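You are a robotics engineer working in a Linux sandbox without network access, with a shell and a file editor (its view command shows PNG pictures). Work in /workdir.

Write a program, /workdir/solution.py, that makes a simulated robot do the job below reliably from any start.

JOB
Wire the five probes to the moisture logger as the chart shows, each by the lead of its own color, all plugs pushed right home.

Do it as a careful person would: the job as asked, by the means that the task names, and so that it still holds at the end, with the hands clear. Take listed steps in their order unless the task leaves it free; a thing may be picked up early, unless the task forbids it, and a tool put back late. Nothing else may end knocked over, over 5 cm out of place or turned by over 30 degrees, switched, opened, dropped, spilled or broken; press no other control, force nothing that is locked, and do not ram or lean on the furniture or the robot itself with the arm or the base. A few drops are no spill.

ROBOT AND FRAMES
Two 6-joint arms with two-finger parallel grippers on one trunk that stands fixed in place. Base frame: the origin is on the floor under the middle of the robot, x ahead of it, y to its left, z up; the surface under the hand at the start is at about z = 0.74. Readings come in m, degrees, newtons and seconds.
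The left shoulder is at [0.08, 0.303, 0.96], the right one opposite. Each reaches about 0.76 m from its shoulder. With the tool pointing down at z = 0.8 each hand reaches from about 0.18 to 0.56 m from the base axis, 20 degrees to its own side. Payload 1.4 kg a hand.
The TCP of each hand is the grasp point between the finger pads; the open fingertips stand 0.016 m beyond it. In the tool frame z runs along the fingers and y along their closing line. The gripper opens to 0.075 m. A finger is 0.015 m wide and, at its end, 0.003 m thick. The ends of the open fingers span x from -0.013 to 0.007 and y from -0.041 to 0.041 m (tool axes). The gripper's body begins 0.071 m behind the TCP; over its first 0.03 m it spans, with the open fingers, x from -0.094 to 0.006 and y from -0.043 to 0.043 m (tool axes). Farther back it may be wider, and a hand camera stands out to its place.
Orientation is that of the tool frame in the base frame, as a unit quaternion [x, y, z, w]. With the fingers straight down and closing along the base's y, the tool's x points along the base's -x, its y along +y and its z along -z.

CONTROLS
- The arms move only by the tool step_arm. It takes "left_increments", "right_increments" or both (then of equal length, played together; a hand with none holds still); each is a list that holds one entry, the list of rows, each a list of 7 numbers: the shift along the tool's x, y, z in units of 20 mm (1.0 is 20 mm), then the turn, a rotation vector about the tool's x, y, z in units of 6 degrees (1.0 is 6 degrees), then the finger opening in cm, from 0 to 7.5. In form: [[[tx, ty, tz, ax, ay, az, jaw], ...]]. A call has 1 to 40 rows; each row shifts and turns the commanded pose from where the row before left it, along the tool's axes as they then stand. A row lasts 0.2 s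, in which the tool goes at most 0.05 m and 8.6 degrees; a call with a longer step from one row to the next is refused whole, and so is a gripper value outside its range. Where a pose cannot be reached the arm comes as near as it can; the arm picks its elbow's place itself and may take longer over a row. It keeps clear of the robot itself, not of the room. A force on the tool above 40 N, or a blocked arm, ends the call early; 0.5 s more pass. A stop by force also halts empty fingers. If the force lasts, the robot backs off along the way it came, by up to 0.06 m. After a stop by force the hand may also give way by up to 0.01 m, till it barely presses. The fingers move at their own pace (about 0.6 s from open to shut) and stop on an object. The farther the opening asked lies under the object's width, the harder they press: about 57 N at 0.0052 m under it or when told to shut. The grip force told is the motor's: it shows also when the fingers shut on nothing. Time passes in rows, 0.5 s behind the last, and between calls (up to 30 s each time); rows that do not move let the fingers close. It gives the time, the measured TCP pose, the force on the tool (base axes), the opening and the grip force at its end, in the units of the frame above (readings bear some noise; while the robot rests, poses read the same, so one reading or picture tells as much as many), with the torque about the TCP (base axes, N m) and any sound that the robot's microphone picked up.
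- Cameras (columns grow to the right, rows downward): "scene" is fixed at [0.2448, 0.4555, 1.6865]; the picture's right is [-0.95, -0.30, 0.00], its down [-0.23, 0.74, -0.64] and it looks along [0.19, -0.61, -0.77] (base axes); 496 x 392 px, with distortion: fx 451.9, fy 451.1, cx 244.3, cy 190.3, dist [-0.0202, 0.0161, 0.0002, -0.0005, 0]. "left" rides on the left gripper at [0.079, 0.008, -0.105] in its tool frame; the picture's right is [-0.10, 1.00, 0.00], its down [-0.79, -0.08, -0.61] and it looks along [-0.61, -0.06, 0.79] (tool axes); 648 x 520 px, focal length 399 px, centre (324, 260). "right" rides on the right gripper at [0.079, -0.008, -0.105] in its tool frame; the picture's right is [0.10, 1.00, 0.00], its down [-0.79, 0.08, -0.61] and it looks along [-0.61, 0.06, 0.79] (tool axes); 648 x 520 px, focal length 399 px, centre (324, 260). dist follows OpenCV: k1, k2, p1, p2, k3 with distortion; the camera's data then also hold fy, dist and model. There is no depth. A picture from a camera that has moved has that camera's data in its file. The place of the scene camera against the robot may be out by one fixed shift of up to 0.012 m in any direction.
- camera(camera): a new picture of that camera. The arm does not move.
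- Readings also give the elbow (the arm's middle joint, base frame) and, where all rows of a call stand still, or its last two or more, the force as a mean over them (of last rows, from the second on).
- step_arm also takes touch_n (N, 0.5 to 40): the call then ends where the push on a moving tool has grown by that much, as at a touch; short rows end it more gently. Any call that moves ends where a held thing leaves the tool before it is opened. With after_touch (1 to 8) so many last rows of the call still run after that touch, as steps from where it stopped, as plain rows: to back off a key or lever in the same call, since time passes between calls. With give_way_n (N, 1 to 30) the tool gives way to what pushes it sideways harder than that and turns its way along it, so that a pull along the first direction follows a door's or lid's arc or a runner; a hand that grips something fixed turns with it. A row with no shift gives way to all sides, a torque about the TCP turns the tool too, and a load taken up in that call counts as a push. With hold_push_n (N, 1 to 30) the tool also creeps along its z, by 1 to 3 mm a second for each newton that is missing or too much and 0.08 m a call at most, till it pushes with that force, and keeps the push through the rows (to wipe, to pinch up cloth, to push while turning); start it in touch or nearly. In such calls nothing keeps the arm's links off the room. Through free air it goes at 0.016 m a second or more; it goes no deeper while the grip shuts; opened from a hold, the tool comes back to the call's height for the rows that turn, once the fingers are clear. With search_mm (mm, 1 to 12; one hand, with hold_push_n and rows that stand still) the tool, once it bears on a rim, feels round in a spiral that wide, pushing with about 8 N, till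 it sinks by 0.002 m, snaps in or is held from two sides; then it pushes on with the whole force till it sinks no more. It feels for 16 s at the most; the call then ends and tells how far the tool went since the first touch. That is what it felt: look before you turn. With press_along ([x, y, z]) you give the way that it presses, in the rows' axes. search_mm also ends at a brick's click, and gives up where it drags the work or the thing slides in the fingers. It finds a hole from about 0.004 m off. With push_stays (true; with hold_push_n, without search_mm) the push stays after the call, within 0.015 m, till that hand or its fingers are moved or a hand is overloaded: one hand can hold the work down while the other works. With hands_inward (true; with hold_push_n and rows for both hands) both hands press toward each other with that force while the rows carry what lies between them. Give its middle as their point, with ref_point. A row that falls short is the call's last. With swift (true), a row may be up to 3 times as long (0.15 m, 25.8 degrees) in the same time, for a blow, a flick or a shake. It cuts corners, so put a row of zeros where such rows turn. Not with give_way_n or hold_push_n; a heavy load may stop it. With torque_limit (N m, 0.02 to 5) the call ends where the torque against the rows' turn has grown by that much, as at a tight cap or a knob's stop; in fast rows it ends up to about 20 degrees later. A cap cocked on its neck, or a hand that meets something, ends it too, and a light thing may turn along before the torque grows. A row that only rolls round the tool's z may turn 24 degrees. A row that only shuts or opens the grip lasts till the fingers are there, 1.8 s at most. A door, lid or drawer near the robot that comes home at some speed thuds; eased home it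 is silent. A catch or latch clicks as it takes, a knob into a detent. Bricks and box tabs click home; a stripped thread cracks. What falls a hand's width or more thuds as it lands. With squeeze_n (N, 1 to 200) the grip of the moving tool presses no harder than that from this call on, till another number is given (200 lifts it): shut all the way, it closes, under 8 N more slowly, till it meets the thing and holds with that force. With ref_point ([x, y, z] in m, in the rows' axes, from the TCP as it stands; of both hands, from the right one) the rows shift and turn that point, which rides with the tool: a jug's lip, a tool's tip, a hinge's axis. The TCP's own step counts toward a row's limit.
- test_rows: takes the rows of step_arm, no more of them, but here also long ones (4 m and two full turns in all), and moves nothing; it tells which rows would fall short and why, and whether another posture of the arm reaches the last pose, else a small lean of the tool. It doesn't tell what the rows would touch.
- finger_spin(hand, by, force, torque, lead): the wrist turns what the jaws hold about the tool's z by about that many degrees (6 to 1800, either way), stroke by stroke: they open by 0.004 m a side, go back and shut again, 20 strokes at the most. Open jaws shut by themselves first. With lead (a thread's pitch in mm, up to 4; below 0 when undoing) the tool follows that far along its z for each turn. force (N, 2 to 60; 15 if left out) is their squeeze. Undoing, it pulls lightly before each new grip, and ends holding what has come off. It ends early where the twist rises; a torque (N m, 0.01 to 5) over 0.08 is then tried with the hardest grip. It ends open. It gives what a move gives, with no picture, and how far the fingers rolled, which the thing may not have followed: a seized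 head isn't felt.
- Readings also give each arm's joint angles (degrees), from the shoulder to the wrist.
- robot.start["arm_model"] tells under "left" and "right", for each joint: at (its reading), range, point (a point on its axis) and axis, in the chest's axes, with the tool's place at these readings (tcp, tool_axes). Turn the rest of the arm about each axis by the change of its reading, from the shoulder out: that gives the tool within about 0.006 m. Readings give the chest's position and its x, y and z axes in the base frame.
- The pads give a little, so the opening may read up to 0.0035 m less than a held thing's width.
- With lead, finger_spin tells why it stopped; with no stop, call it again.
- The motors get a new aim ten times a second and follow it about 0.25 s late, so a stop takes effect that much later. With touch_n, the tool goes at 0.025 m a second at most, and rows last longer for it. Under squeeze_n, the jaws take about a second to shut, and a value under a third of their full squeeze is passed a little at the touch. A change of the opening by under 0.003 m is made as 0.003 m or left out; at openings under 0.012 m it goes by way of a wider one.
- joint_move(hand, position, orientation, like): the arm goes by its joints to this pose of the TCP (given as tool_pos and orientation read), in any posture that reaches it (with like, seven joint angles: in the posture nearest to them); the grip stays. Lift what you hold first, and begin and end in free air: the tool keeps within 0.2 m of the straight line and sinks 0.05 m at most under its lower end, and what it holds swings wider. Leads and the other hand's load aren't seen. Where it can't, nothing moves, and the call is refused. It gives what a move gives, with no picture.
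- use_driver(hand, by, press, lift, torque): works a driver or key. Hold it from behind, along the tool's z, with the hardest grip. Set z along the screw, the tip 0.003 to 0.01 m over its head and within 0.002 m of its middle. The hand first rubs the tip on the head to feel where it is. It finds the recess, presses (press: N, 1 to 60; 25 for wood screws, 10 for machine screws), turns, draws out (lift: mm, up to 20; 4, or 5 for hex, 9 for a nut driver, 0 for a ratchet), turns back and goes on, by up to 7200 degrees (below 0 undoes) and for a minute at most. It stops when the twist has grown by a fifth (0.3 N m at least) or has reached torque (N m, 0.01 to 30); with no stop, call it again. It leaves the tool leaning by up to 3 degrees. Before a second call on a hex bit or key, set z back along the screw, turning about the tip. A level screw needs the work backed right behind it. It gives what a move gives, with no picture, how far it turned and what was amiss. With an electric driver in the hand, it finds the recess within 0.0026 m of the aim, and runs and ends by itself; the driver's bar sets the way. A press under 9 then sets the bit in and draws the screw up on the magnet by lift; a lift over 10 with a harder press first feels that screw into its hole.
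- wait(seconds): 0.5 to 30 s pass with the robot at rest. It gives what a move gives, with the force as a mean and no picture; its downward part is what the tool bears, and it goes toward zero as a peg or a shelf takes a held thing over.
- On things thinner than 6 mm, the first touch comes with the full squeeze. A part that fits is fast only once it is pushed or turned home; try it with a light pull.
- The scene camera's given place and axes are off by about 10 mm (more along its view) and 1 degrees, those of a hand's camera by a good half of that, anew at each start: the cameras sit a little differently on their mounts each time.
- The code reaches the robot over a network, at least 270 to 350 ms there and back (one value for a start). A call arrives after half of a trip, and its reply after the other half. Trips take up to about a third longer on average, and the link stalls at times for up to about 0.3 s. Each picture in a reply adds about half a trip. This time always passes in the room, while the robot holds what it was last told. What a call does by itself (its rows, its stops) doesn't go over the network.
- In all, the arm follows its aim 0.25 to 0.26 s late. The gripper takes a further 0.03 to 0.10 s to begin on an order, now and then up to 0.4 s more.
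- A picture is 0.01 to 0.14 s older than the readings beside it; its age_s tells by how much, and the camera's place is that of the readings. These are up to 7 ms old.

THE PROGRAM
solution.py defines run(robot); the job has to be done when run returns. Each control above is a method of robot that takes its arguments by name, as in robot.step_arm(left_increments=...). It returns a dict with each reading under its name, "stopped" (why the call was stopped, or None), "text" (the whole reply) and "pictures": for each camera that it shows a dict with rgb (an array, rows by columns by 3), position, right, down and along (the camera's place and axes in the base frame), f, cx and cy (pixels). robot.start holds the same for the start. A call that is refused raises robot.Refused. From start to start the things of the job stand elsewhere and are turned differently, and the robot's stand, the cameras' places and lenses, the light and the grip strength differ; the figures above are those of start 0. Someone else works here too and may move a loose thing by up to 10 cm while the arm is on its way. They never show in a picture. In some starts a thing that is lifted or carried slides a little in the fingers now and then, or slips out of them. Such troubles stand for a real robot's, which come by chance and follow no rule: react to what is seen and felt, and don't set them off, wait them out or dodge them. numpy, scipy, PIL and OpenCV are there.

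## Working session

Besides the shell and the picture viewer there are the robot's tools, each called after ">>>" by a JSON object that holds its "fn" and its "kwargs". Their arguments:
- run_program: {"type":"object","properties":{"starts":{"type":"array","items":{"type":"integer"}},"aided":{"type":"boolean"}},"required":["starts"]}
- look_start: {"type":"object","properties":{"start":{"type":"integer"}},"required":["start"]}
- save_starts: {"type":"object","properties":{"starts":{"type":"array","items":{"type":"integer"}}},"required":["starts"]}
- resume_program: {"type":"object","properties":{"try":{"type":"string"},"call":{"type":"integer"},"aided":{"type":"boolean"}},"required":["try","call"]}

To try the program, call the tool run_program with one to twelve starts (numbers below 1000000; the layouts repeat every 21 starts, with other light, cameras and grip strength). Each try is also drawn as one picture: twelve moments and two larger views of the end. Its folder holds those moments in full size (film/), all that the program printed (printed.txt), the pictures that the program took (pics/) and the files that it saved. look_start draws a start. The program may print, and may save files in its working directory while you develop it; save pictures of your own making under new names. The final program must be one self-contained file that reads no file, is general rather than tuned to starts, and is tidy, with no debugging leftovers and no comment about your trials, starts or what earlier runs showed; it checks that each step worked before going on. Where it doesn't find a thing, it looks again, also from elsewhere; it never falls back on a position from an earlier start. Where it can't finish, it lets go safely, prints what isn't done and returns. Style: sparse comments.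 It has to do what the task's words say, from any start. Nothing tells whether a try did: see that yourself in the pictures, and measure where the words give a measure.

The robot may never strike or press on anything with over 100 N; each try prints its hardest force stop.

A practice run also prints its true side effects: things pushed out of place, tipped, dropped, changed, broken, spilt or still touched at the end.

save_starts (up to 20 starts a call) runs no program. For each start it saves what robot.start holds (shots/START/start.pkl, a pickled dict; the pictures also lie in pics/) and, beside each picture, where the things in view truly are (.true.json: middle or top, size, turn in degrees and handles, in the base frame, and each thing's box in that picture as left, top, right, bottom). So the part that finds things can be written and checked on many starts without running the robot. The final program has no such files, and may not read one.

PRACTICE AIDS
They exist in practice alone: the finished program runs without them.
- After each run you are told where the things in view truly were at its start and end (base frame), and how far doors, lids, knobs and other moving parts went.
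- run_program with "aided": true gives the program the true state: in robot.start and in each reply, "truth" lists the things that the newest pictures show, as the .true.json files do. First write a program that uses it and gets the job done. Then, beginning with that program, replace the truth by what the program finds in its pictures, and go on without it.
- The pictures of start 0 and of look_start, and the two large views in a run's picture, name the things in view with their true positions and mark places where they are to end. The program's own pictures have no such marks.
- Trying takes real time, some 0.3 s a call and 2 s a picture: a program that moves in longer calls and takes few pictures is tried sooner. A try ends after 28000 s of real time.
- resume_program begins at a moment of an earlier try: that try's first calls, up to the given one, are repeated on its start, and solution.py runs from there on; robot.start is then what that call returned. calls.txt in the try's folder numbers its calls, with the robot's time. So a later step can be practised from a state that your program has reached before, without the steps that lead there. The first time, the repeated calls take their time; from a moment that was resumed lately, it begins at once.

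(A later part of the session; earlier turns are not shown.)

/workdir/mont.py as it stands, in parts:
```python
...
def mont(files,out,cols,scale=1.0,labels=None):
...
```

```bash
cd /workdir && cat src/dbg.py src/motion0.py dev.py mont.py; cat e8.py
```

```text
np.set_printoptions(precision=1,suppress=True,linewidth=200)
_LOG=open('log.txt','w')
WATCH='blue'
def log(*a):
    print(*a,file=_LOG,flush=True)
def which_start(robot):
    import pickle
    for s in range(40):
        d=pickle.load(open(f'/workdir/shots/{s}/start.pkl','rb'))
        if np.allclose(d['pictures']['scene']['position'],robot.start['pictures']['scene']['position']) and d['left_tool_pos']==robot.start['left_tool_pos']: return s
def things(r,name): return [t for t in r['truth'] if name in t['name']]
def ray(pic,u,v):
    return unit(pic['along']+pic['right']*(u-pic['cx'])/pic['f']+pic['down']*(v-pic['cy'])/pic['f'])


class Arm:
    def __init__(self, robot, side):
        self.robot, self.side = robot, side
        self.kin = Kinematics(robot.start, side)
        self.read(robot.start)
        self.aim = (self.p, self.R)
        self.jaw = 7.5

    def read(self, reply):
        s = self.side
        self.p = np.array(reply[s + "_tool_pos"])
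        self.R = Rot.from_quat(reply[s + "_orientation"]).as_matrix()
        self.q = self.kin.inverse(self.p, self.R)
        if np.isnan(self.q).any():
            self.q = np.radians(reply[s + "_joint angles"])[JOINTS]
        self.opening = reply[s + "_opening"]
        self.force = np.array(reply.get(s + "_mean force", reply[s + "_ft_force"]))
        self.reply = reply

    def line(self, p, R, step=0.03, angle=6.0, start=None):
        p0, R0 = start or self.aim
        rv = turn_of(R0.T @ R)
        n = int(np.ceil(max(norm(p - p0) / step, np.degrees(norm(rv)) / angle, 1)))
        return [(p0 + (p - p0) * k / n, R0 @ turn(rv * k / n)) for k in range(1, n + 1)]

    def rows(self, poses):
        rows, (p0, R0) = [], self.aim
        for p, R in poses:
            rows.append([float(v) for v in (*(R0.T @ (p - p0) / 0.02), *(np.degrees(turn_of(R0.T @ R)) / 6), self.jaw)])
            p0, R0 = p, R
        return rows

    def play(self, poses, rest=0, **options):
        poses = list(poses) or [self.aim]
        poses += poses[-1:] * rest
        for k in range(0, len(poses), 40):
            part = poses[k:k + 40]
            reply = self.robot.step_arm(**{self.side + "_increments": [self.rows(part)]}, **options)
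            self.read(reply)
            extra=[l for l in reply['text'].split('\n') if not any(w in l[:24] for w in ('t:','_tool_pos','_orientation','_ft_','_opening','_finger','_joint','_elbow','chest','_mean','joints allow'))]
            log(self.side,'t',reply['t'],'p',1000*self.p,'lag',1000*(part[-1][0]-self.p),'F',self.force,'open',self.opening,reply[self.side+'_finger_force'],extra)
            if reply["stopped"] or "out of reach" in reply["text"]:
                track = [self.aim] + part
                fine=[(a[0]+(b[0]-a[0])*u,a[1]) for a,b in zip(track,track[1:]) for u in np.linspace(0,1,21)]
                self.aim = min(fine, key=lambda a: norm(a[0]-self.p))
                return False
            self.aim = part[-1]
        return True

    def leading(self, q, q_from):
        now = self.kin.inverse(*self.aim)
        moving = np.abs(q - self.q) > np.radians(0.06)
        return self.kin.forward(np.where(moving, q + np.sign(q - q_from) * FRICTION_LAG, now))[:2]

    def move(self, p, R, step=0.03, rest=2):
        p=np.array(p,float)
        path=[(self.p,self.R)]+self.line(p, R, 0.02, 5, (self.p, self.R))
        q=self.kin.inverse(p,R)
        if self.kin.margin(q)<0: log('UNREACHABLE',p,np.degrees(q))
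        self.play(self.line(*self.leading(q, self.kin.inverse(*path[-2])), step), rest)
        log('   off',1000*(self.p-p),np.degrees(self.q-q))

    def shake(self,p,R,n=8,hi=1.5,lo=0.6,rep=1):
        q=self.kin.inverse(np.array(p,float),R)
        path=self.line(p,R)
        for k,a in enumerate(np.linspace(hi,lo,n)):
            path+=[self.kin.forward(q+(-1)**k*a*FRICTION_LAG*[1,1,-1,1,1,1])[:2]]*rep
        self.play(path+[(p,R)],1)
        log('   shake off',1000*(self.p-p),np.round(np.degrees(self.q-q),2).tolist())

    def swing(self, p,R):
        q0 = self.kin.inverse(*self.aim)
        q=self.kin.inverse(np.array(p,float),R)
        if self.kin.margin(q)<0: log('UNREACHABLE',p,np.degrees(q))
        q = q + np.sign(q-self.q)*FRICTION_LAG
        path=[self.kin.forward(q0+(q-q0)*u)[:2] for u in np.linspace(0,1,21)]
        n=int(np.ceil(20*max(max(norm(a[0]-b[0])/0.035,np.degrees(norm(turn_of(a[1].T@b[1])))/7) for a,b in zip(path,path[1:]))))+1
        self.play([self.kin.forward(q0+(q-q0)*k/n)[:2] for k in range(1,n+1)],3)

    def grip(self, jaw, **k):
        self.jaw = jaw
        self.play([self.aim],**k)

    def look(self, name=None):
        r=self.robot.camera(camera=name or self.side)
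        log('pic',r['taken'] if 'taken' in r else '', [(t['name'][:6],t['centre'],t.get('tilt'),t.get('yaw')) for t in r.get('truth',[]) if WATCH in t['name'] and 'plug' in t['name'] or 'logger' in t['name']])
        return r
import pickle,glob,time,sys,json
from mont import mont
for _f in ('core','view'): exec(open(f'/workdir/src/{_f}.py').read())
np.set_printoptions(precision=1,suppress=True,linewidth=200)
def bgr(v): return v.rgb[...,::-1].copy()
def dots(im,uv,c=(0,255,255),r=1):
    for p in np.reshape(uv,(-1,2)):
        if np.all(np.abs(p)<3000): cv2.circle(im,(int(round(p[0]*8)),int(round(p[1]*8))),int(r*8),c,-1,cv2.LINE_AA,3)
LOGGER={22:(0.387,-0.208,-91),23:(.386,-.266,-91),24:(.378,-.22,-89),26:(.433,-.227,-92),30:(.378,-.23,-88),33:(.437,-.208,-89),36:(.385,.296,-87),38:(.379,.293,-87)}
import sys,cv2,numpy as np
def mont(files,out,cols,scale=1.0,labels=None):
    ims=[cv2.imread(f) if isinstance(f,str) else f for f in files]
    ims=[cv2.resize(i,None,fx=scale,fy=scale,interpolation=cv2.INTER_CUBIC if scale>1 else cv2.INTER_AREA) for i in ims]
    h=max(i.shape[0] for i in ims);w=max(i.shape[1] for i in ims)
    rows=(len(ims)+cols-1)//cols
    M=np.zeros((rows*h,cols*w,3),np.uint8)
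    for k,i in enumerate(ims):
        M[k//cols*h:k//cols*h+i.shape[0],k%cols*w:k%cols*w+i.shape[1]]=i
        if labels is not None: cv2.putText(M,str(labels[k]),(k%cols*w+3,k//cols*h+16),0,0.55,(255,0,255),2)
    cv2.imwrite(out,M)
def lean(h,deg):
    a=np.radians(deg); return frame(-UP*np.cos(a)-h*np.sin(a),h)
def run(robot):
    import pickle
    rec=[]; C=np.array([*{22:(.38,-.22),23:(.386,-.266),24:(.378,-.22),26:(.433,-.227),28:(.38,-.231),30:(.378,-.23),33:(.437,-.208),36:(.38,.29),38:(.379,.293)}[which_start(robot)],0])
    arms={s:Arm(robot,s) for s in('left','right')}
    def shot(A,tag):
        nonlocal C
        r=A.look()
        for t in things(r,'logger'): C=np.array(t['centre'])
        rec.append(dict(side=A.side,tag=tag,p=A.p,R=A.R,q=A.q,aim=A.aim,pic=r['pictures'][A.side],truth=r['truth'],opening=A.opening))
    def home(A):
        h=heading(60 if A.side=='left' else -60); A.swing(A.kin.point[0]*[1,1,0]+h*.30+UP*1.05,lean(-h,25))
    for A in arms.values(): home(A)
    for A in arms.values():
        sg=1 if A.side=='left' else -1
        base=A.kin.point[0]*[1,1,0]
        for b,r,z,l in [(50,.30,1.0,3),(35,.42,1.0,10),(0,.40,1.0,10),(0,.23,1.0,0),(-40,.29,1.0,3),(-32,.42,1.0,10)]:
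            h=heading(b*sg); A.swing(base+h*r+UP*z,lean(-h,l)); shot(A,'survey')
        home(A)
    A=arms['left' if C[1]>0 else 'right']; C=C*[1,1,0]+[0,0,0.785]
    for hd,l,dist,dy in [(180,5,.30,0),(95,0,.26,0),(100,20,.2,-.06),(180,0,.18,-.04),(200,25,.22,0.05),(265,0,.26,0),(260,20,.2,.06),(170,10,.17,.07)]:
        R=lean(heading(hd),l); view=unit(np.array([-0.079+0.03,0,0.105+0.016]))
        cam=C+[0,dy,0]-R@view*dist; p=cam-R@np.array([0.079,0,-0.105]); p[2]=max(p[2],0.85)
        if A.kin.margin(A.kin.inverse(p,R))<2: log('skip',hd); continue
        A.jaw=7.5 if dy==0 else 0 if dy<0 else 3
        A.swing(p,R); shot(A,'cal')
    pickle.dump(rec,open('rec.pkl','wb'))
```

```bash
cd /workdir && cat e5.py; echo -------; cat e7.py
```

```text
def blue(pic,near,z=0.7465):
    h=cv2.cvtColor(pic['rgb'],cv2.COLOR_RGB2HSV)
    m=((h[...,0]>100)&(h[...,0]<125)&(h[...,1]>110)).astype(np.uint8)
    m=cv2.morphologyEx(m,cv2.MORPH_OPEN,cv2.getStructuringElement(2,(13,13)))
    n,lab,st,c=cv2.connectedComponentsWithStats(m)
    out=[]
    for i in range(1,n):
        v,u=np.nonzero(lab==i)
        d=pic['along']+np.outer(u-pic['cx'],pic['right'])/pic['f']+np.outer(v-pic['cy'],pic['down'])/pic['f']
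        P=pic['position']+d*(z-pic['position'][2])/d[:,2:]
        ax=np.linalg.svd(P-P.mean(0),full_matrices=False)[2][0]
        out.append((P.mean(0),ax*np.sign(ax[1])))
    log('blobs',[(1000*o[0],o[1]*100) for o in out])
    return min(out,key=lambda o:norm(o[0]-near))
def lean(h,deg):
    a=np.radians(deg); return frame(-UP*np.cos(a)-h*np.sin(a),h)
def run(robot):
    import json
    s=which_start(robot)
    T=[t for c in ['scene','left','right'] for t in json.load(open(f'/workdir/shots/{s}/pics/000_{c}.true.json'))['things']]
    sq,th0,ov={4:(2,30,0.015),8:(4,30,0.02),16:(7,35,0.025)}[s]
    lg=[t for t in T if 'logger' in t['name']][0]; C=np.array(lg['centre']); h=-heading(lg['yaw'])
    P=np.array(min([t['centre'] for t in T if t['name']=='blue probe plug']))
    A=Arm(robot,'right'); d=heading(90)
    A.jaw=3.2
    A.swing(P+[0,0,0.09],frame(-UP,d))
    P,d=blue(A.look()['pictures']['right'],P)
    A.move(P+[0,0,0.04],frame(-UP,d))
    P,d=blue(A.look()['pictures']['right'],P)
    Rg=frame(-UP,d); G=P-0.003*d
    A.move(G+[0,0,0.025],Rg)
    A.play(A.line(A.aim[0]-[0,0,0.04],A.aim[1],0.004),touch_n=4)
    A.grip(0,squeeze_n=sq); A.play([],3); A.look()
    R0=lean(h,th0); piv=np.array([0,0,0.0095]); L=0.034
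    A.move(A.p+[0,0,0.04],Rg)
    W=C-0.12*h; W[2]=0.762
    u=R0[:,0]
    A.move(W-0.03*h-L*u-R0@piv,R0)
    r=A.look(); c=min([np.array(t['centre']) for t in things(r,'blue probe plug')],key=lambda c:norm(c-A.p))
    tip=c+0.026*u
    off=(A.p+A.R@piv+L*A.R[:,0])-tip; log('offset',off*1000)
    Wr=W+off
    A.move(Wr-0.004*h-L*u-R0@piv,R0)
    A.look()
    phis=np.linspace(th0,85,15); path=[]
    for k in range(0,15):
        ph=np.radians(phis[k]); R=lean(h,np.interp(k,[0,14],[th0,15]))
        p=Wr-h*(L*np.cos(ph)-ov*min(1,(k+1)/3))+UP*L*(np.sin(np.radians(th0))+1.1*(np.sin(ph)-np.sin(np.radians(th0))))-R@piv
        path.append((p,R))
    A.play(path,2); A.look()
    A.move(A.p-0.015*h,A.aim[1]); A.look(); A.grip(0,squeeze_n=200); A.look()
    A.move(A.p+0.06*UP,A.aim[1]); A.look()
    A.move(C+[0,-0.04,0.1],lean(heading(150),15)); A.look()
    q0=A.kin.inverse(*A.aim); D=[]
    for a in np.r_[np.arange(0,2.5,0.15),np.arange(2.4,-1.5,-0.15),np.arange(-1.5,2,0.3)]:
        q=q0+np.radians(a)*np.array([0.6,1,-1,1,1,1])
        A.play([A.kin.forward(q)[:2]]); D.append(np.r_[q,A.q,A.p])
    np.save('stair.npy',D)
-------
def port_outline(x):
    R=turn([x[3],x[4],0])@turn([0,0,x[5]])
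    return [x[:3]+np.vstack([circle(r)+[0,k*0.0464,0] for k in (-1,0,1)])@R.T for r in (0.0096,0.0097)]
def run(robot):
    import pickle,json
    s=4
    st=pickle.load(open(f'/workdir/shots/{s}/start.pkl','rb'))
    robot.start=dict(st,**{k:v for k,v in robot.start.items() if k!='pictures'})
    A=Arm(robot,'right'); A.jaw=0
    def sync(p,R):
        A.read(robot.joint_move(hand='right',position=list(map(float,p)),orientation=list(map(float,Rot.from_matrix(R).as_quat())))); A.aim=(p,R); A.play([],2)
    sync(A.p,A.R)
    tippx=(332.0,181)
    def plug(r):
        t=min(things(r,'blue probe plug'),key=lambda t:norm(np.array(t['centre'])-A.p))
        return np.sin(np.radians(t['tilt']))*heading(t['yaw'])+np.cos(np.radians(t['tilt']))*UP
    r=A.look(); V=View(r['pictures']['right'])
    T=np.array([0.0099,0.0041,0.0375])
    R=turn(UP*np.radians(25))@turn(np.cross(plug(r),UP))@A.R
    X=np.array([0.3846,-0.2552,0.7868,0,0,0]); 
    def hole(X,reach=(5,3,2)):
        V=View(A.look()['pictures']['right'])
        X,ok=fit_outline(V,V.tone.mean(2),port_outline,X,np.array([.01,.01,.01,.1,.1,.1]),reach)
        n=turn([X[3],X[4],0])[:,2]; d=V.rays(tippx); P=V.origin+d*((X[:3]-V.origin)@n)/(d@n)
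        log('hole',X[:3]*1000,np.degrees(X[3:]),ok.sum(),'tip-hole',(A.p+A.R@T-X[:3])*1000,'seen',(P-X[:3])*1000)
        return X,P-X[:3]
    A.move(X[:3]+0.02*UP-R@T,R); X,_=hole(X,(20,12,6,3,2))
    A.move(X[:3]+0.005*UP-R@T,R); X,_=hole(X)
    A.move(X[:3]+0.003*UP-R@T,R); X,_=hole(X)
    A.play(A.line(A.aim[0]-0.02*UP,A.aim[1],0.003),touch_n=3); X,e=hole(X)
    z0=A.p[2]
    for k in range(12):
        A.play([(A.aim[0]-unit(e)*0.003-UP*(0.0025 if k<4 else 0),A.aim[1])]); X,e=hole(X)
        if A.p[2]<z0-0.003: break
    for k in range(10):
        A.play([(A.aim[0]-UP*0.004,A.aim[1])],2); 
        if k%3==0: A.look()
```

```bash
cd /workdir && python3 -c "
from mont import mont
mont([f'shots/{s}/pics/000_scene.png' for s in (0,4,8,15,17,2)],'v/a.png',3,1.3,labels=[0,4,8,15,17,2])
import pickle
from dev import *
r=pickle.load(open('runs/012_start22/rec.pkl','rb'))
mont([x['pic']['rgb'][...,::-1].copy() for x in r[:12]],'v/b.png',4,0.75,labels=list(range(12)))
"
```

```text
(no output)
```

View /workdir/v/a.png

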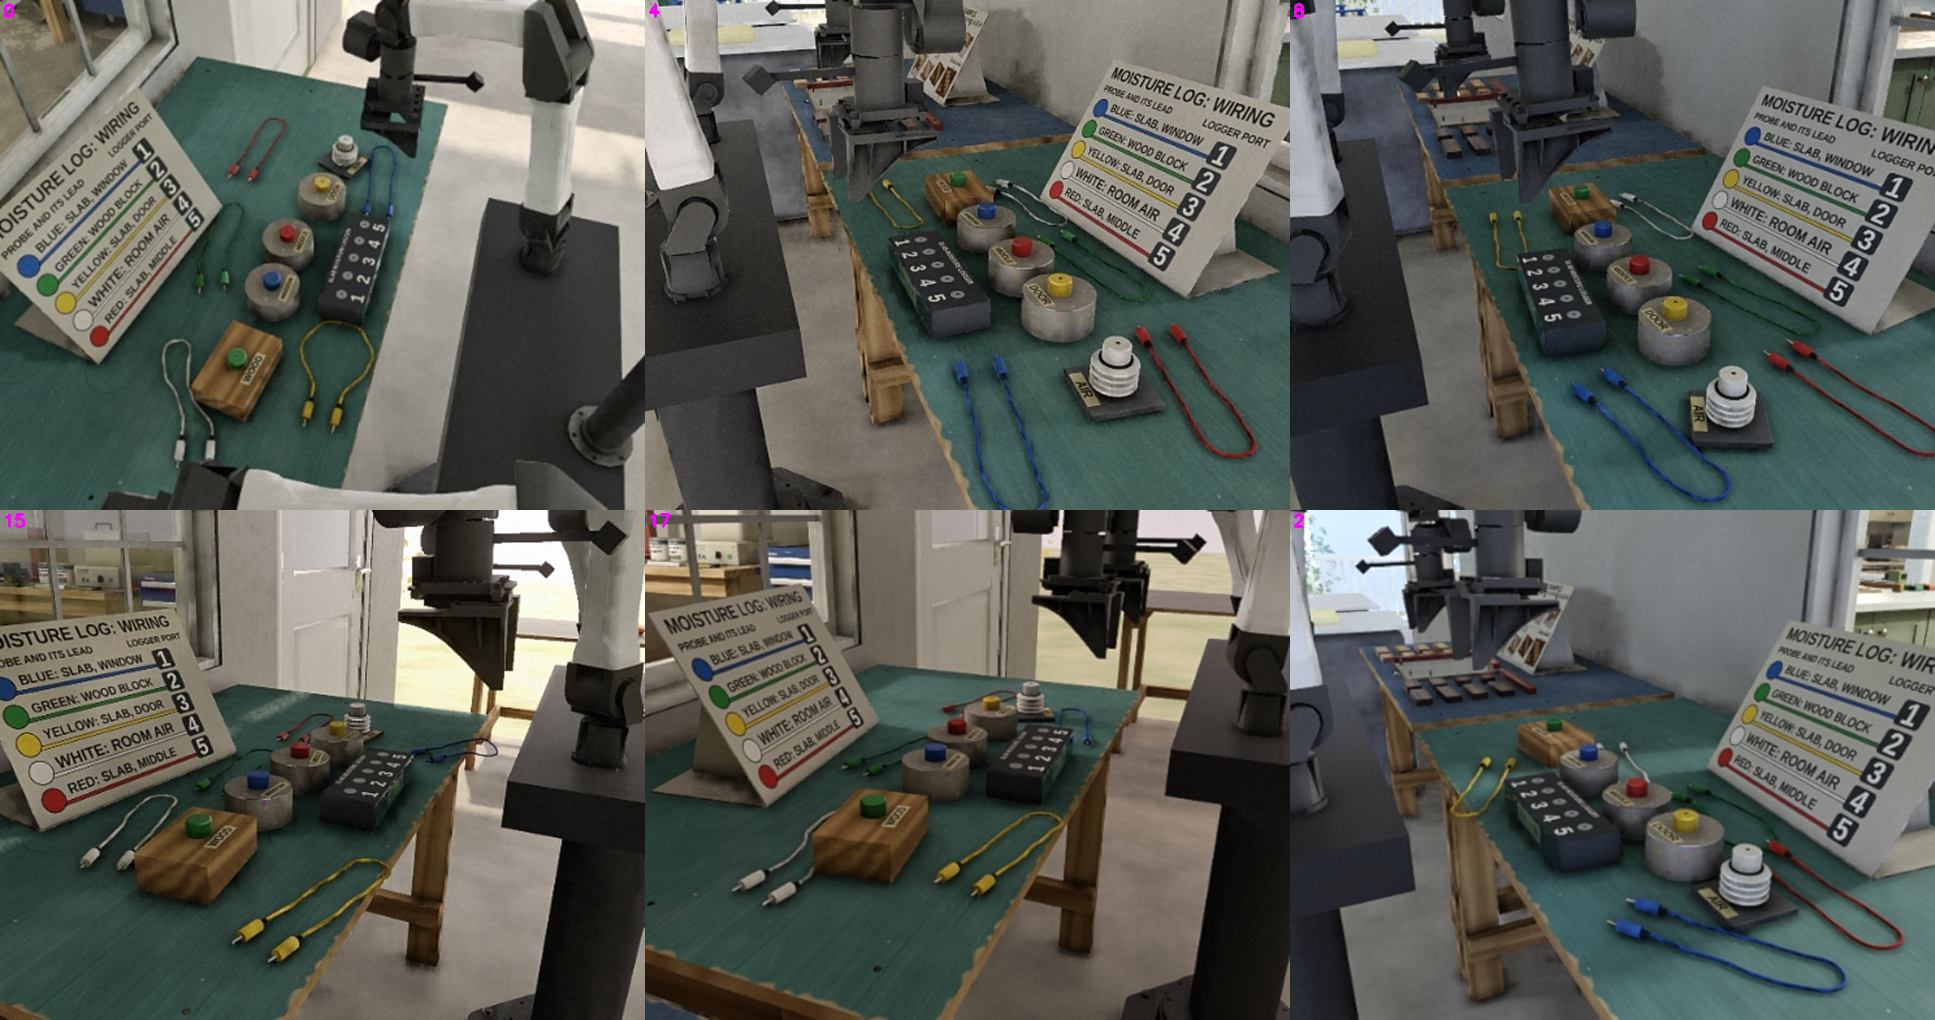

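View /workdir/v/b.png

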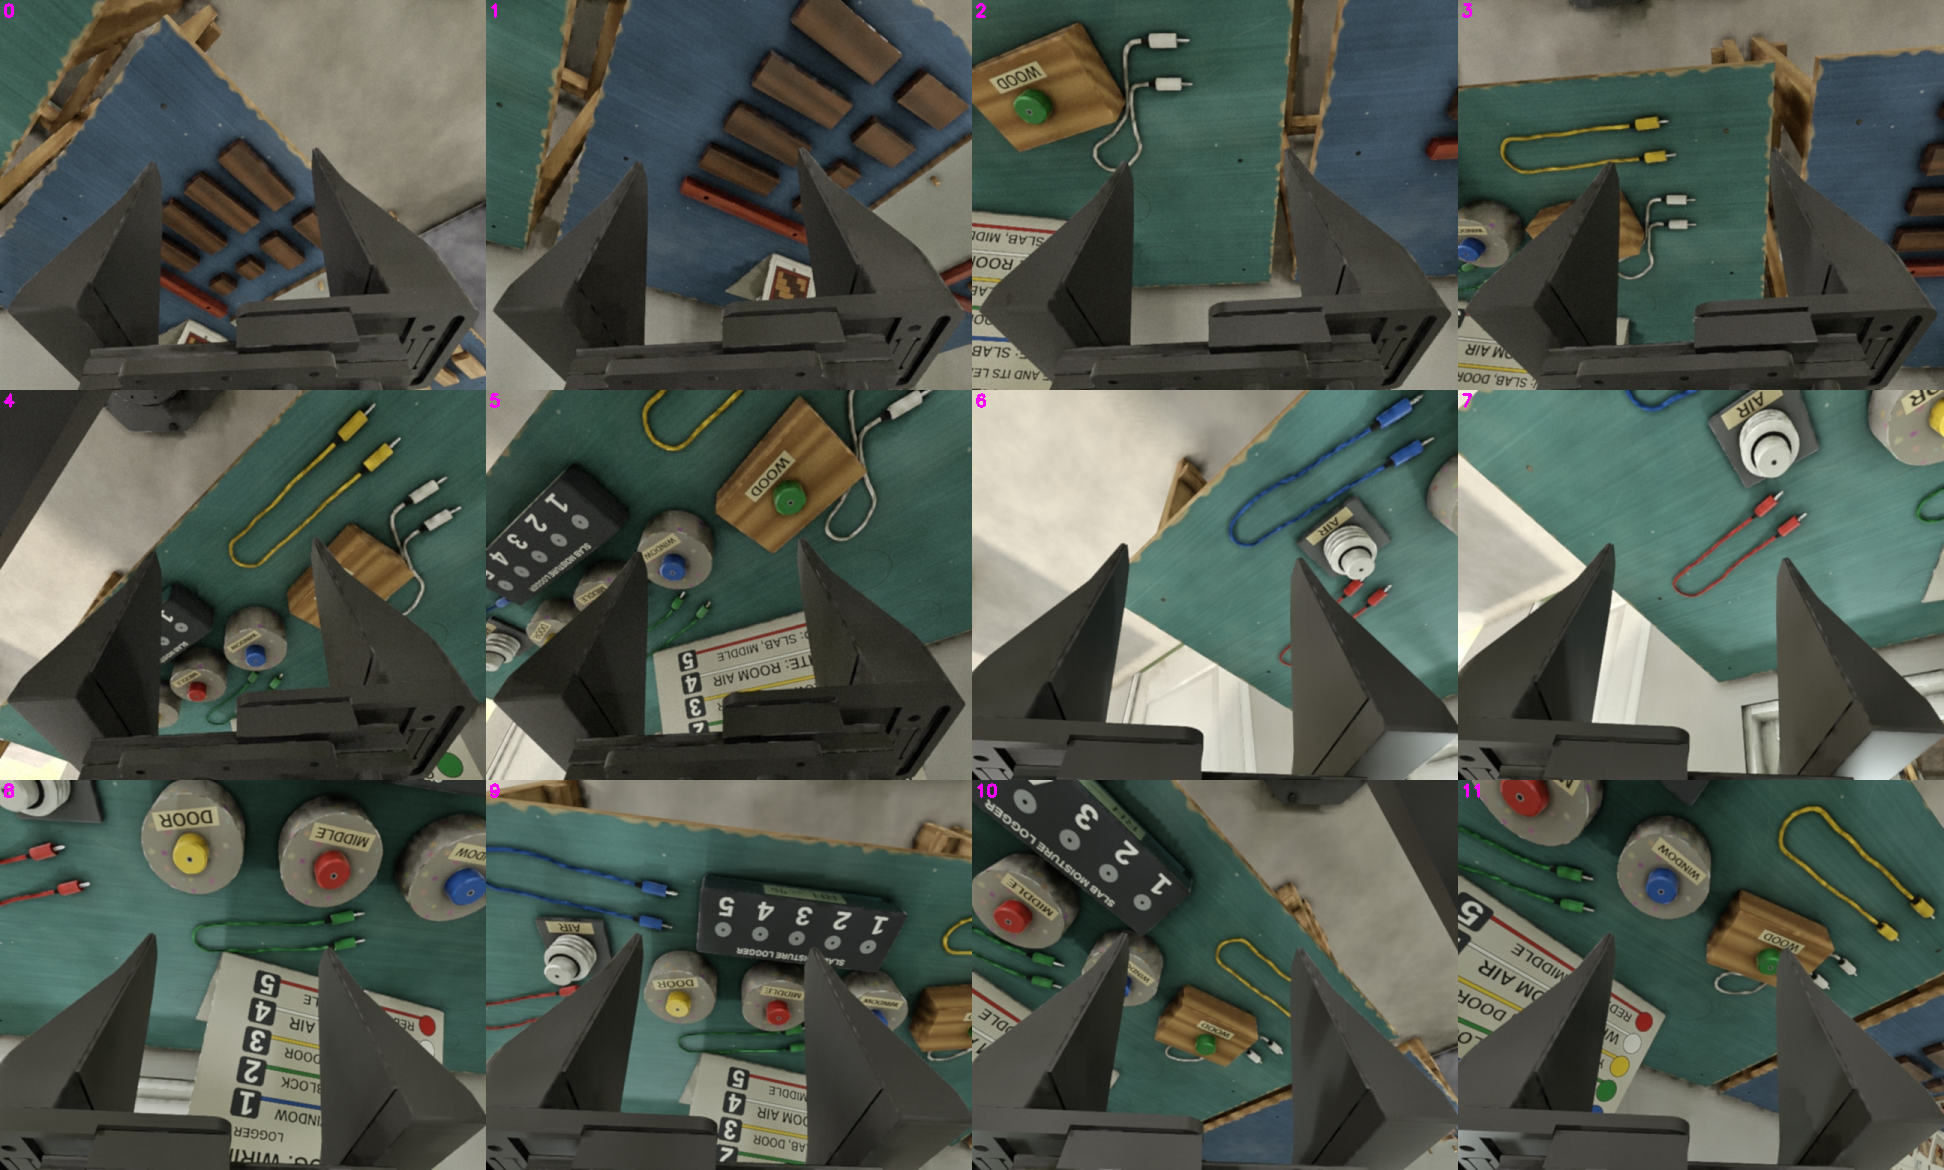

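```bash
cd /workdir && ls runs/008_start4/pics | grep png | tr '\n' ' '; ls runs/010_start4/pics | grep png| tr '\n' ' '; python3 -c "
from dev import *
f=sorted(glob.glob('runs/008_start4/pics/*right.png'))[1:]+sorted(glob.glob('runs/010_start4/pics/*right.png'))[:12:2]
mont([cv2.imread(x)[80:380,180:480] for x in f],'v/a.png',6,1.08,labels=[x[-13:-10] for x in f])
for s in range(21):
    T={}
    for c in ['scene','left','right']:
        for t in json.load(open(f'shots/{s}/pics/000_{c}.true.json'))['things']: T[(t['name'],tuple(t['centre']))]=t
    if s==0:
        for t in T.values(): print(t)
    w=[t for t in T.values() if 'wood' in t['name'].lower()]; l=[t for t in T.values() if 'logger' in t['name']]
    print(s,[(t['centre'],t.get('yaw')) for t in l+w], [round(float(np.hypot(t['centre'][0]-.06,t['centre'][1]-y)),3) for t in w for y in (-.303,.303)])
" | cut -c1-260
```

```text
000_left.png 000_right.png 000_scene.png 002_right.png 005_right.png 011_right.png 015_right.png 017_right.png 020_right.png 022_right.png 024_right.png 027_right.png 029_right.png 034_right.png 036_right.png 038_right.png 041_right.png 043_right.png 046_right.png 048_right.png 050_right.png 052_right.png 055_right.png 057_right.png 062_right.png 067_right.png 071_right.png {'name': 'blue probe lead', 'centre': [0.395, -0.561, 0.743], 'corners': [[0.402, -0.457, 0.746], [0.354, -0.465, 0.746], [0.396, -0.648, 0.742], [0.428, -0.643, 0.742]], 'top_z': 0.746, 'box': [35, 107, 261, 176]}
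{'name': 'blue probe plug', 'centre': [0.35, -0.442, 0.746], 'size': [0.013, 0.013, 0.052], 'yaw': 19.0, 'tilt': 90, 'foot_top_z': [0.74, 0.753], 'box': [257, 112, 320, 129]}
{'name': 'blue probe plug', 'centre': [0.397, -0.433, 0.746], 'size': [0.013, 0.013, 0.052], 'yaw': 34.0, 'tilt': 90, 'foot_top_z': [0.74, 0.753], 'box': [261, 167, 319, 182]}
{'name': 'green probe lead', 'centre': [0.666, -0.275, 0.743], 'corners': [[0.668, -0.166, 0.746], [0.625, -0.187, 0.746], [0.66, -0.364, 0.742], [0.694, -0.353, 0.742]], 'top_z': 0.746, 'box': [308, 360, 404, 390]}
{'name': 'green probe plug', 'centre': [0.614, -0.166, 0.746], 'size': [0.013, 0.013, 0.052], 'yaw': -161.0, 'tilt': 90, 'foot_top_z': [0.74, 0.753]}
{'name': 'green probe plug', 'centre': [0.657, -0.144, 0.746], 'size': [0.013, 0.013, 0.052], 'yaw': -159.0, 'tilt': 90, 'foot_top_z': [0.74, 0.753]}
{'name': 'yellow probe lead', 'centre': [0.361, -0.073, 0.743], 'corners': [[0.378, 0.019, 0.746], [0.33, 0.016, 0.746], [0.33, -0.136, 0.742], [0.402, -0.134, 0.742]], 'top_z': 0.746, 'box': [598, 152, 648, 260]}
{'name': 'yellow probe plug', 'centre': [0.328, 0.04, 0.746], 'size': [0.013, 0.013, 0.052], 'yaw': 141.0, 'tilt': 90, 'foot_top_z': [0.74, 0.753]}
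{'name': 'yellow probe plug', 'centre': [0.376, 0.043, 0.746], 'size': [0.013, 0.013, 0.052], 'yaw': 10.0, 'tilt': 90, 'foot_top_z': [0.74, 0.753]}
{'name': 'white probe lead', 'centre': [0.593, 0.059, 0.743], 'corners': [[0.555, 0.145, 0.746], [0.509, 0.13, 0.746], [0.629, -0.018, 0.742], [0.655, -0.002, 0.742]], 'top_z': 0.746, 'box': [561, 371, 638, 397]}
{'name': 'white probe plug', 'centre': [0.502, 0.153, 0.746], 'size': [0.013, 0.013, 0.052], 'yaw': -171.0, 'tilt': 90, 'foot_top_z': [0.74, 0.753]}
{'name': 'white probe plug', 'centre': [0.547, 0.167, 0.746], 'size': [0.013, 0.013, 0.052], 'yaw': -171.0, 'tilt': 90, 'foot_top_z': [0.74, 0.753]}
{'name': 'red probe lead', 'centre': [0.689, -0.582, 0.743], 'corners': [[0.669, -0.48, 0.746], [0.666, -0.662, 0.742], [0.707, -0.663, 0.742], [0.717, -0.482, 0.746]], 'top_z': 0.746, 'box': [186, 353, 222, 386]}
{'name': 'red probe plug', 'centre': [0.669, -0.456, 0.746], 'size': [0.013, 0.013, 0.052], 'yaw': 37.0, 'tilt': 90, 'foot_top_z': [0.74, 0.753], 'box': [221, 358, 262, 371]}
{'name': 'red probe plug', 'centre': [0.718, -0.458, 0.746], 'size': [0.013, 0.013, 0.052], 'yaw': 168.0, 'tilt': 90, 'foot_top_z': [0.74, 0.753], 'box': [219, 381, 257, 393]}
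{'name': 'moisture logger', 'centre': [0.379, -0.265, 0.762], 'size': [0.24, 0.085, 0.045], 'yaw': -89.0, 'tilt': 0, 'foot_top_z': [0.74, 0.785], 'box': [337, 120, 640, 265]}
0 [([0.379, -0.265, 0.762], -89.0)] []
1 [] []
2 [([0.386, -0.266, 0.762], -91.0)] []
3 [([0.378, -0.22, 0.762], -89.0)] []
4 [([0.375, -0.22, 0.762], -90.0)] []
5 [] []
6 [([0.426, -0.216, 0.762], -89.0)] []
7 [([0.38, -0.231, 0.762], -88.0)] []
8 [([0.378, -0.213, 0.762], -95.0)] []
9 [([0.378, -0.23, 0.762], -88.0)] []
10 [([0.38, -0.26, 0.762], -87.0)] []
11 [([0.375, -0.22, 0.762], -90.0)] []
12 [([0.437, -0.208, 0.762], -89.0)] []
13 [([0.375, -0.22, 0.762], -90.0)] []
14 [([0.425, -0.22, 0.762], -90.0)] []
15 [] []
16 [([0.379, -0.223, 0.762], -94.0)] []
17 [([0.379, 0.293, 0.762], -87.0)] []
18 [([0.376, -0.226, 0.762], -89.0)] []
19 [([0.381, -0.232, 0.762], -88.0)] []
20 [([0.382, -0.218, 0.762], -91.0)] []
```

View /workdir/v/a.png

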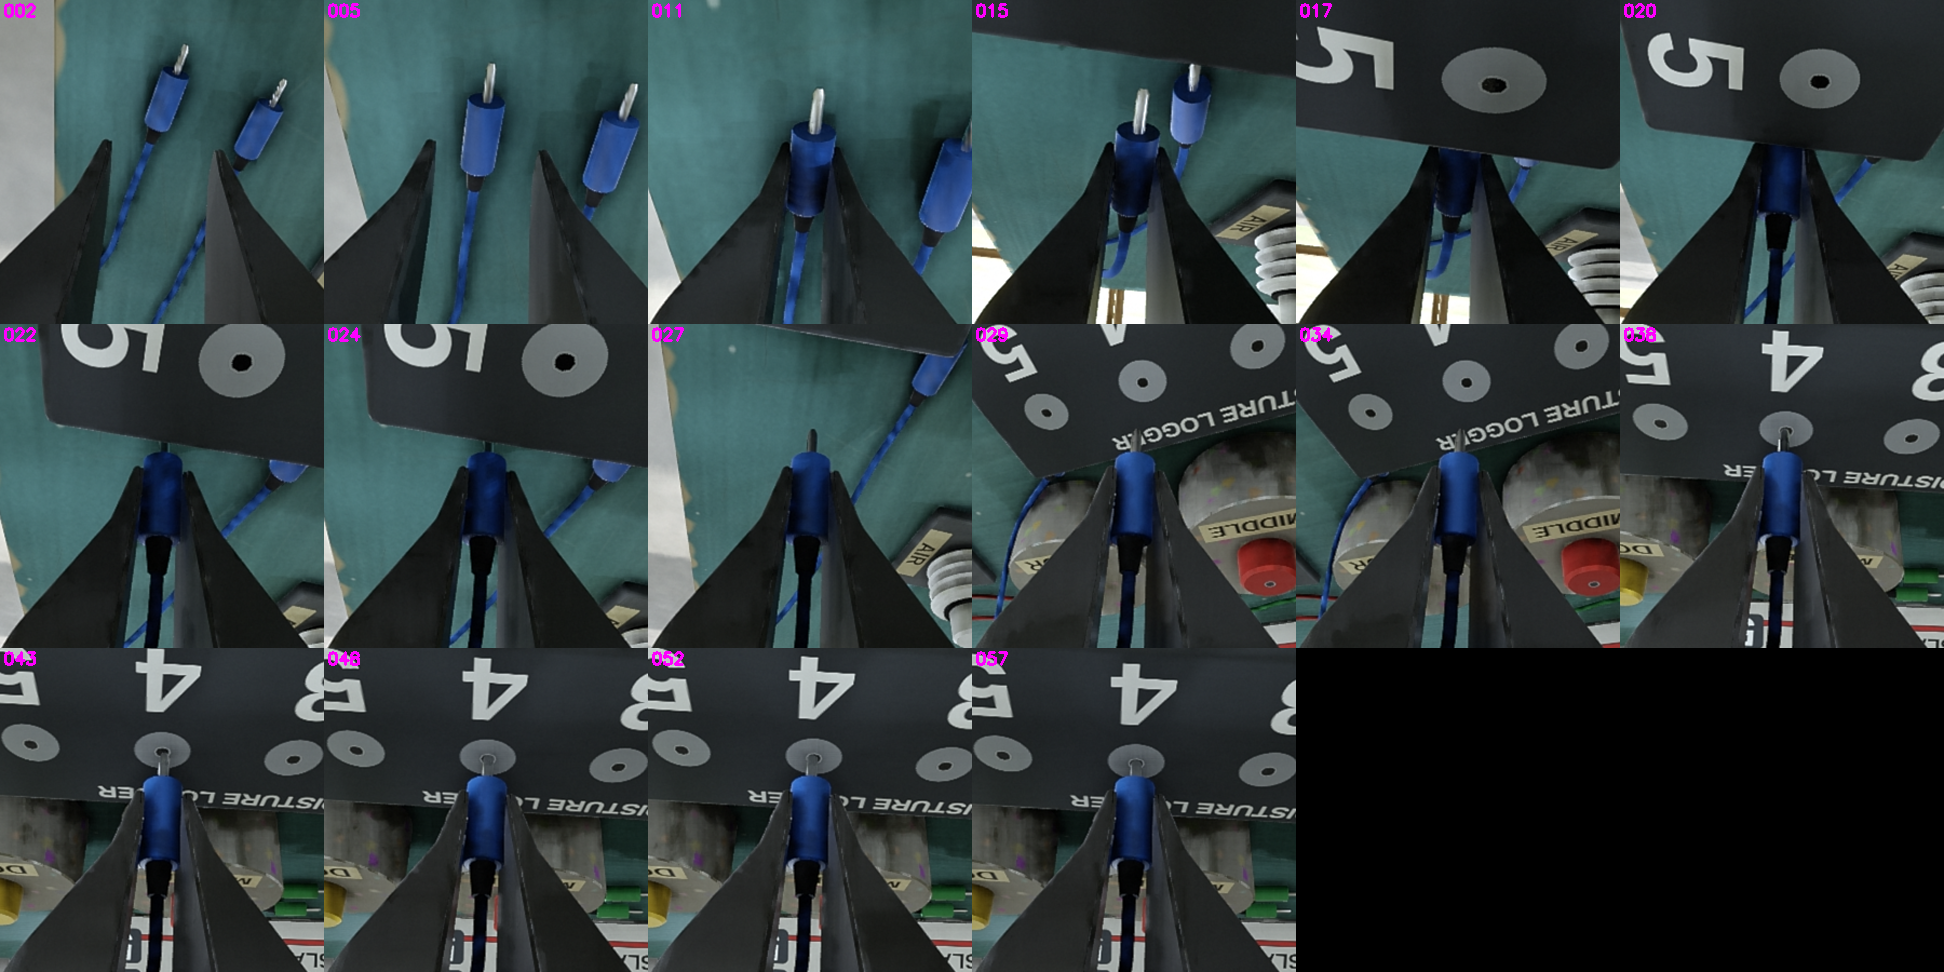

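```bash
cd /workdir && python3 -c "
from dev import *
r=pickle.load(open('runs/012_start22/rec.pkl','rb'))
seen=set()
for x in r:
    for t in x['truth']:
        if t['name'] not in seen and 'plug' not in t['name'] and 'lead' not in t['name']: seen.add(t['name']); print(t)
for s in (22,26,33,36):
    r=pickle.load(open(f'runs/012_start{s}/rec.pkl','rb'))
    print(s,len(r))
ims=[]
for s in (23,30,36):
    r=pickle.load(open(f'runs/012_start{s}/rec.pkl','rb'))
    ims+=[x['pic']['rgb'][...,::-1].copy() for x in r[12:16]]
mont(ims,'v/a.png',4,0.75)
"
```

```text
{'name': 'long walnut block', 'centre': [0.352, 0.645, 0.749], 'size': [0.12, 0.04, 0.019], 'yaw': -91.0, 'tilt': 0, 'foot_top_z': [0.74, 0.759]}
{'name': 'oak test block', 'centre': [0.51, 0.1, 0.775], 'size': [0.14, 0.095, 0.07], 'yaw': -76.0, 'tilt': 0, 'foot_top_z': [0.74, 0.81]}
{'name': 'air probe stand', 'centre': [0.467, -0.498, 0.775], 'size': [0.09, 0.09, 0.07], 'yaw': -86.0, 'tilt': 0, 'foot_top_z': [0.74, 0.81]}
{'name': 'window slab core', 'centre': [0.506, -0.069, 0.775], 'size': [0.1, 0.1, 0.07], 'yaw': -93.0, 'tilt': 0, 'foot_top_z': [0.74, 0.81]}
{'name': 'door slab core', 'centre': [0.506, -0.348, 0.775], 'size': [0.1, 0.1, 0.07], 'yaw': -78.0, 'tilt': 0, 'foot_top_z': [0.74, 0.81]}
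{'name': 'middle slab core', 'centre': [0.505, -0.209, 0.775], 'size': [0.1, 0.1, 0.07], 'yaw': -94.0, 'tilt': 0, 'foot_top_z': [0.74, 0.81]}
{'name': 'moisture logger', 'centre': [0.387, -0.208, 0.762], 'size': [0.24, 0.085, 0.045], 'yaw': -91.0, 'tilt': 0, 'foot_top_z': [0.74, 0.785]}
22 20
26 20
33 20
36 20
```

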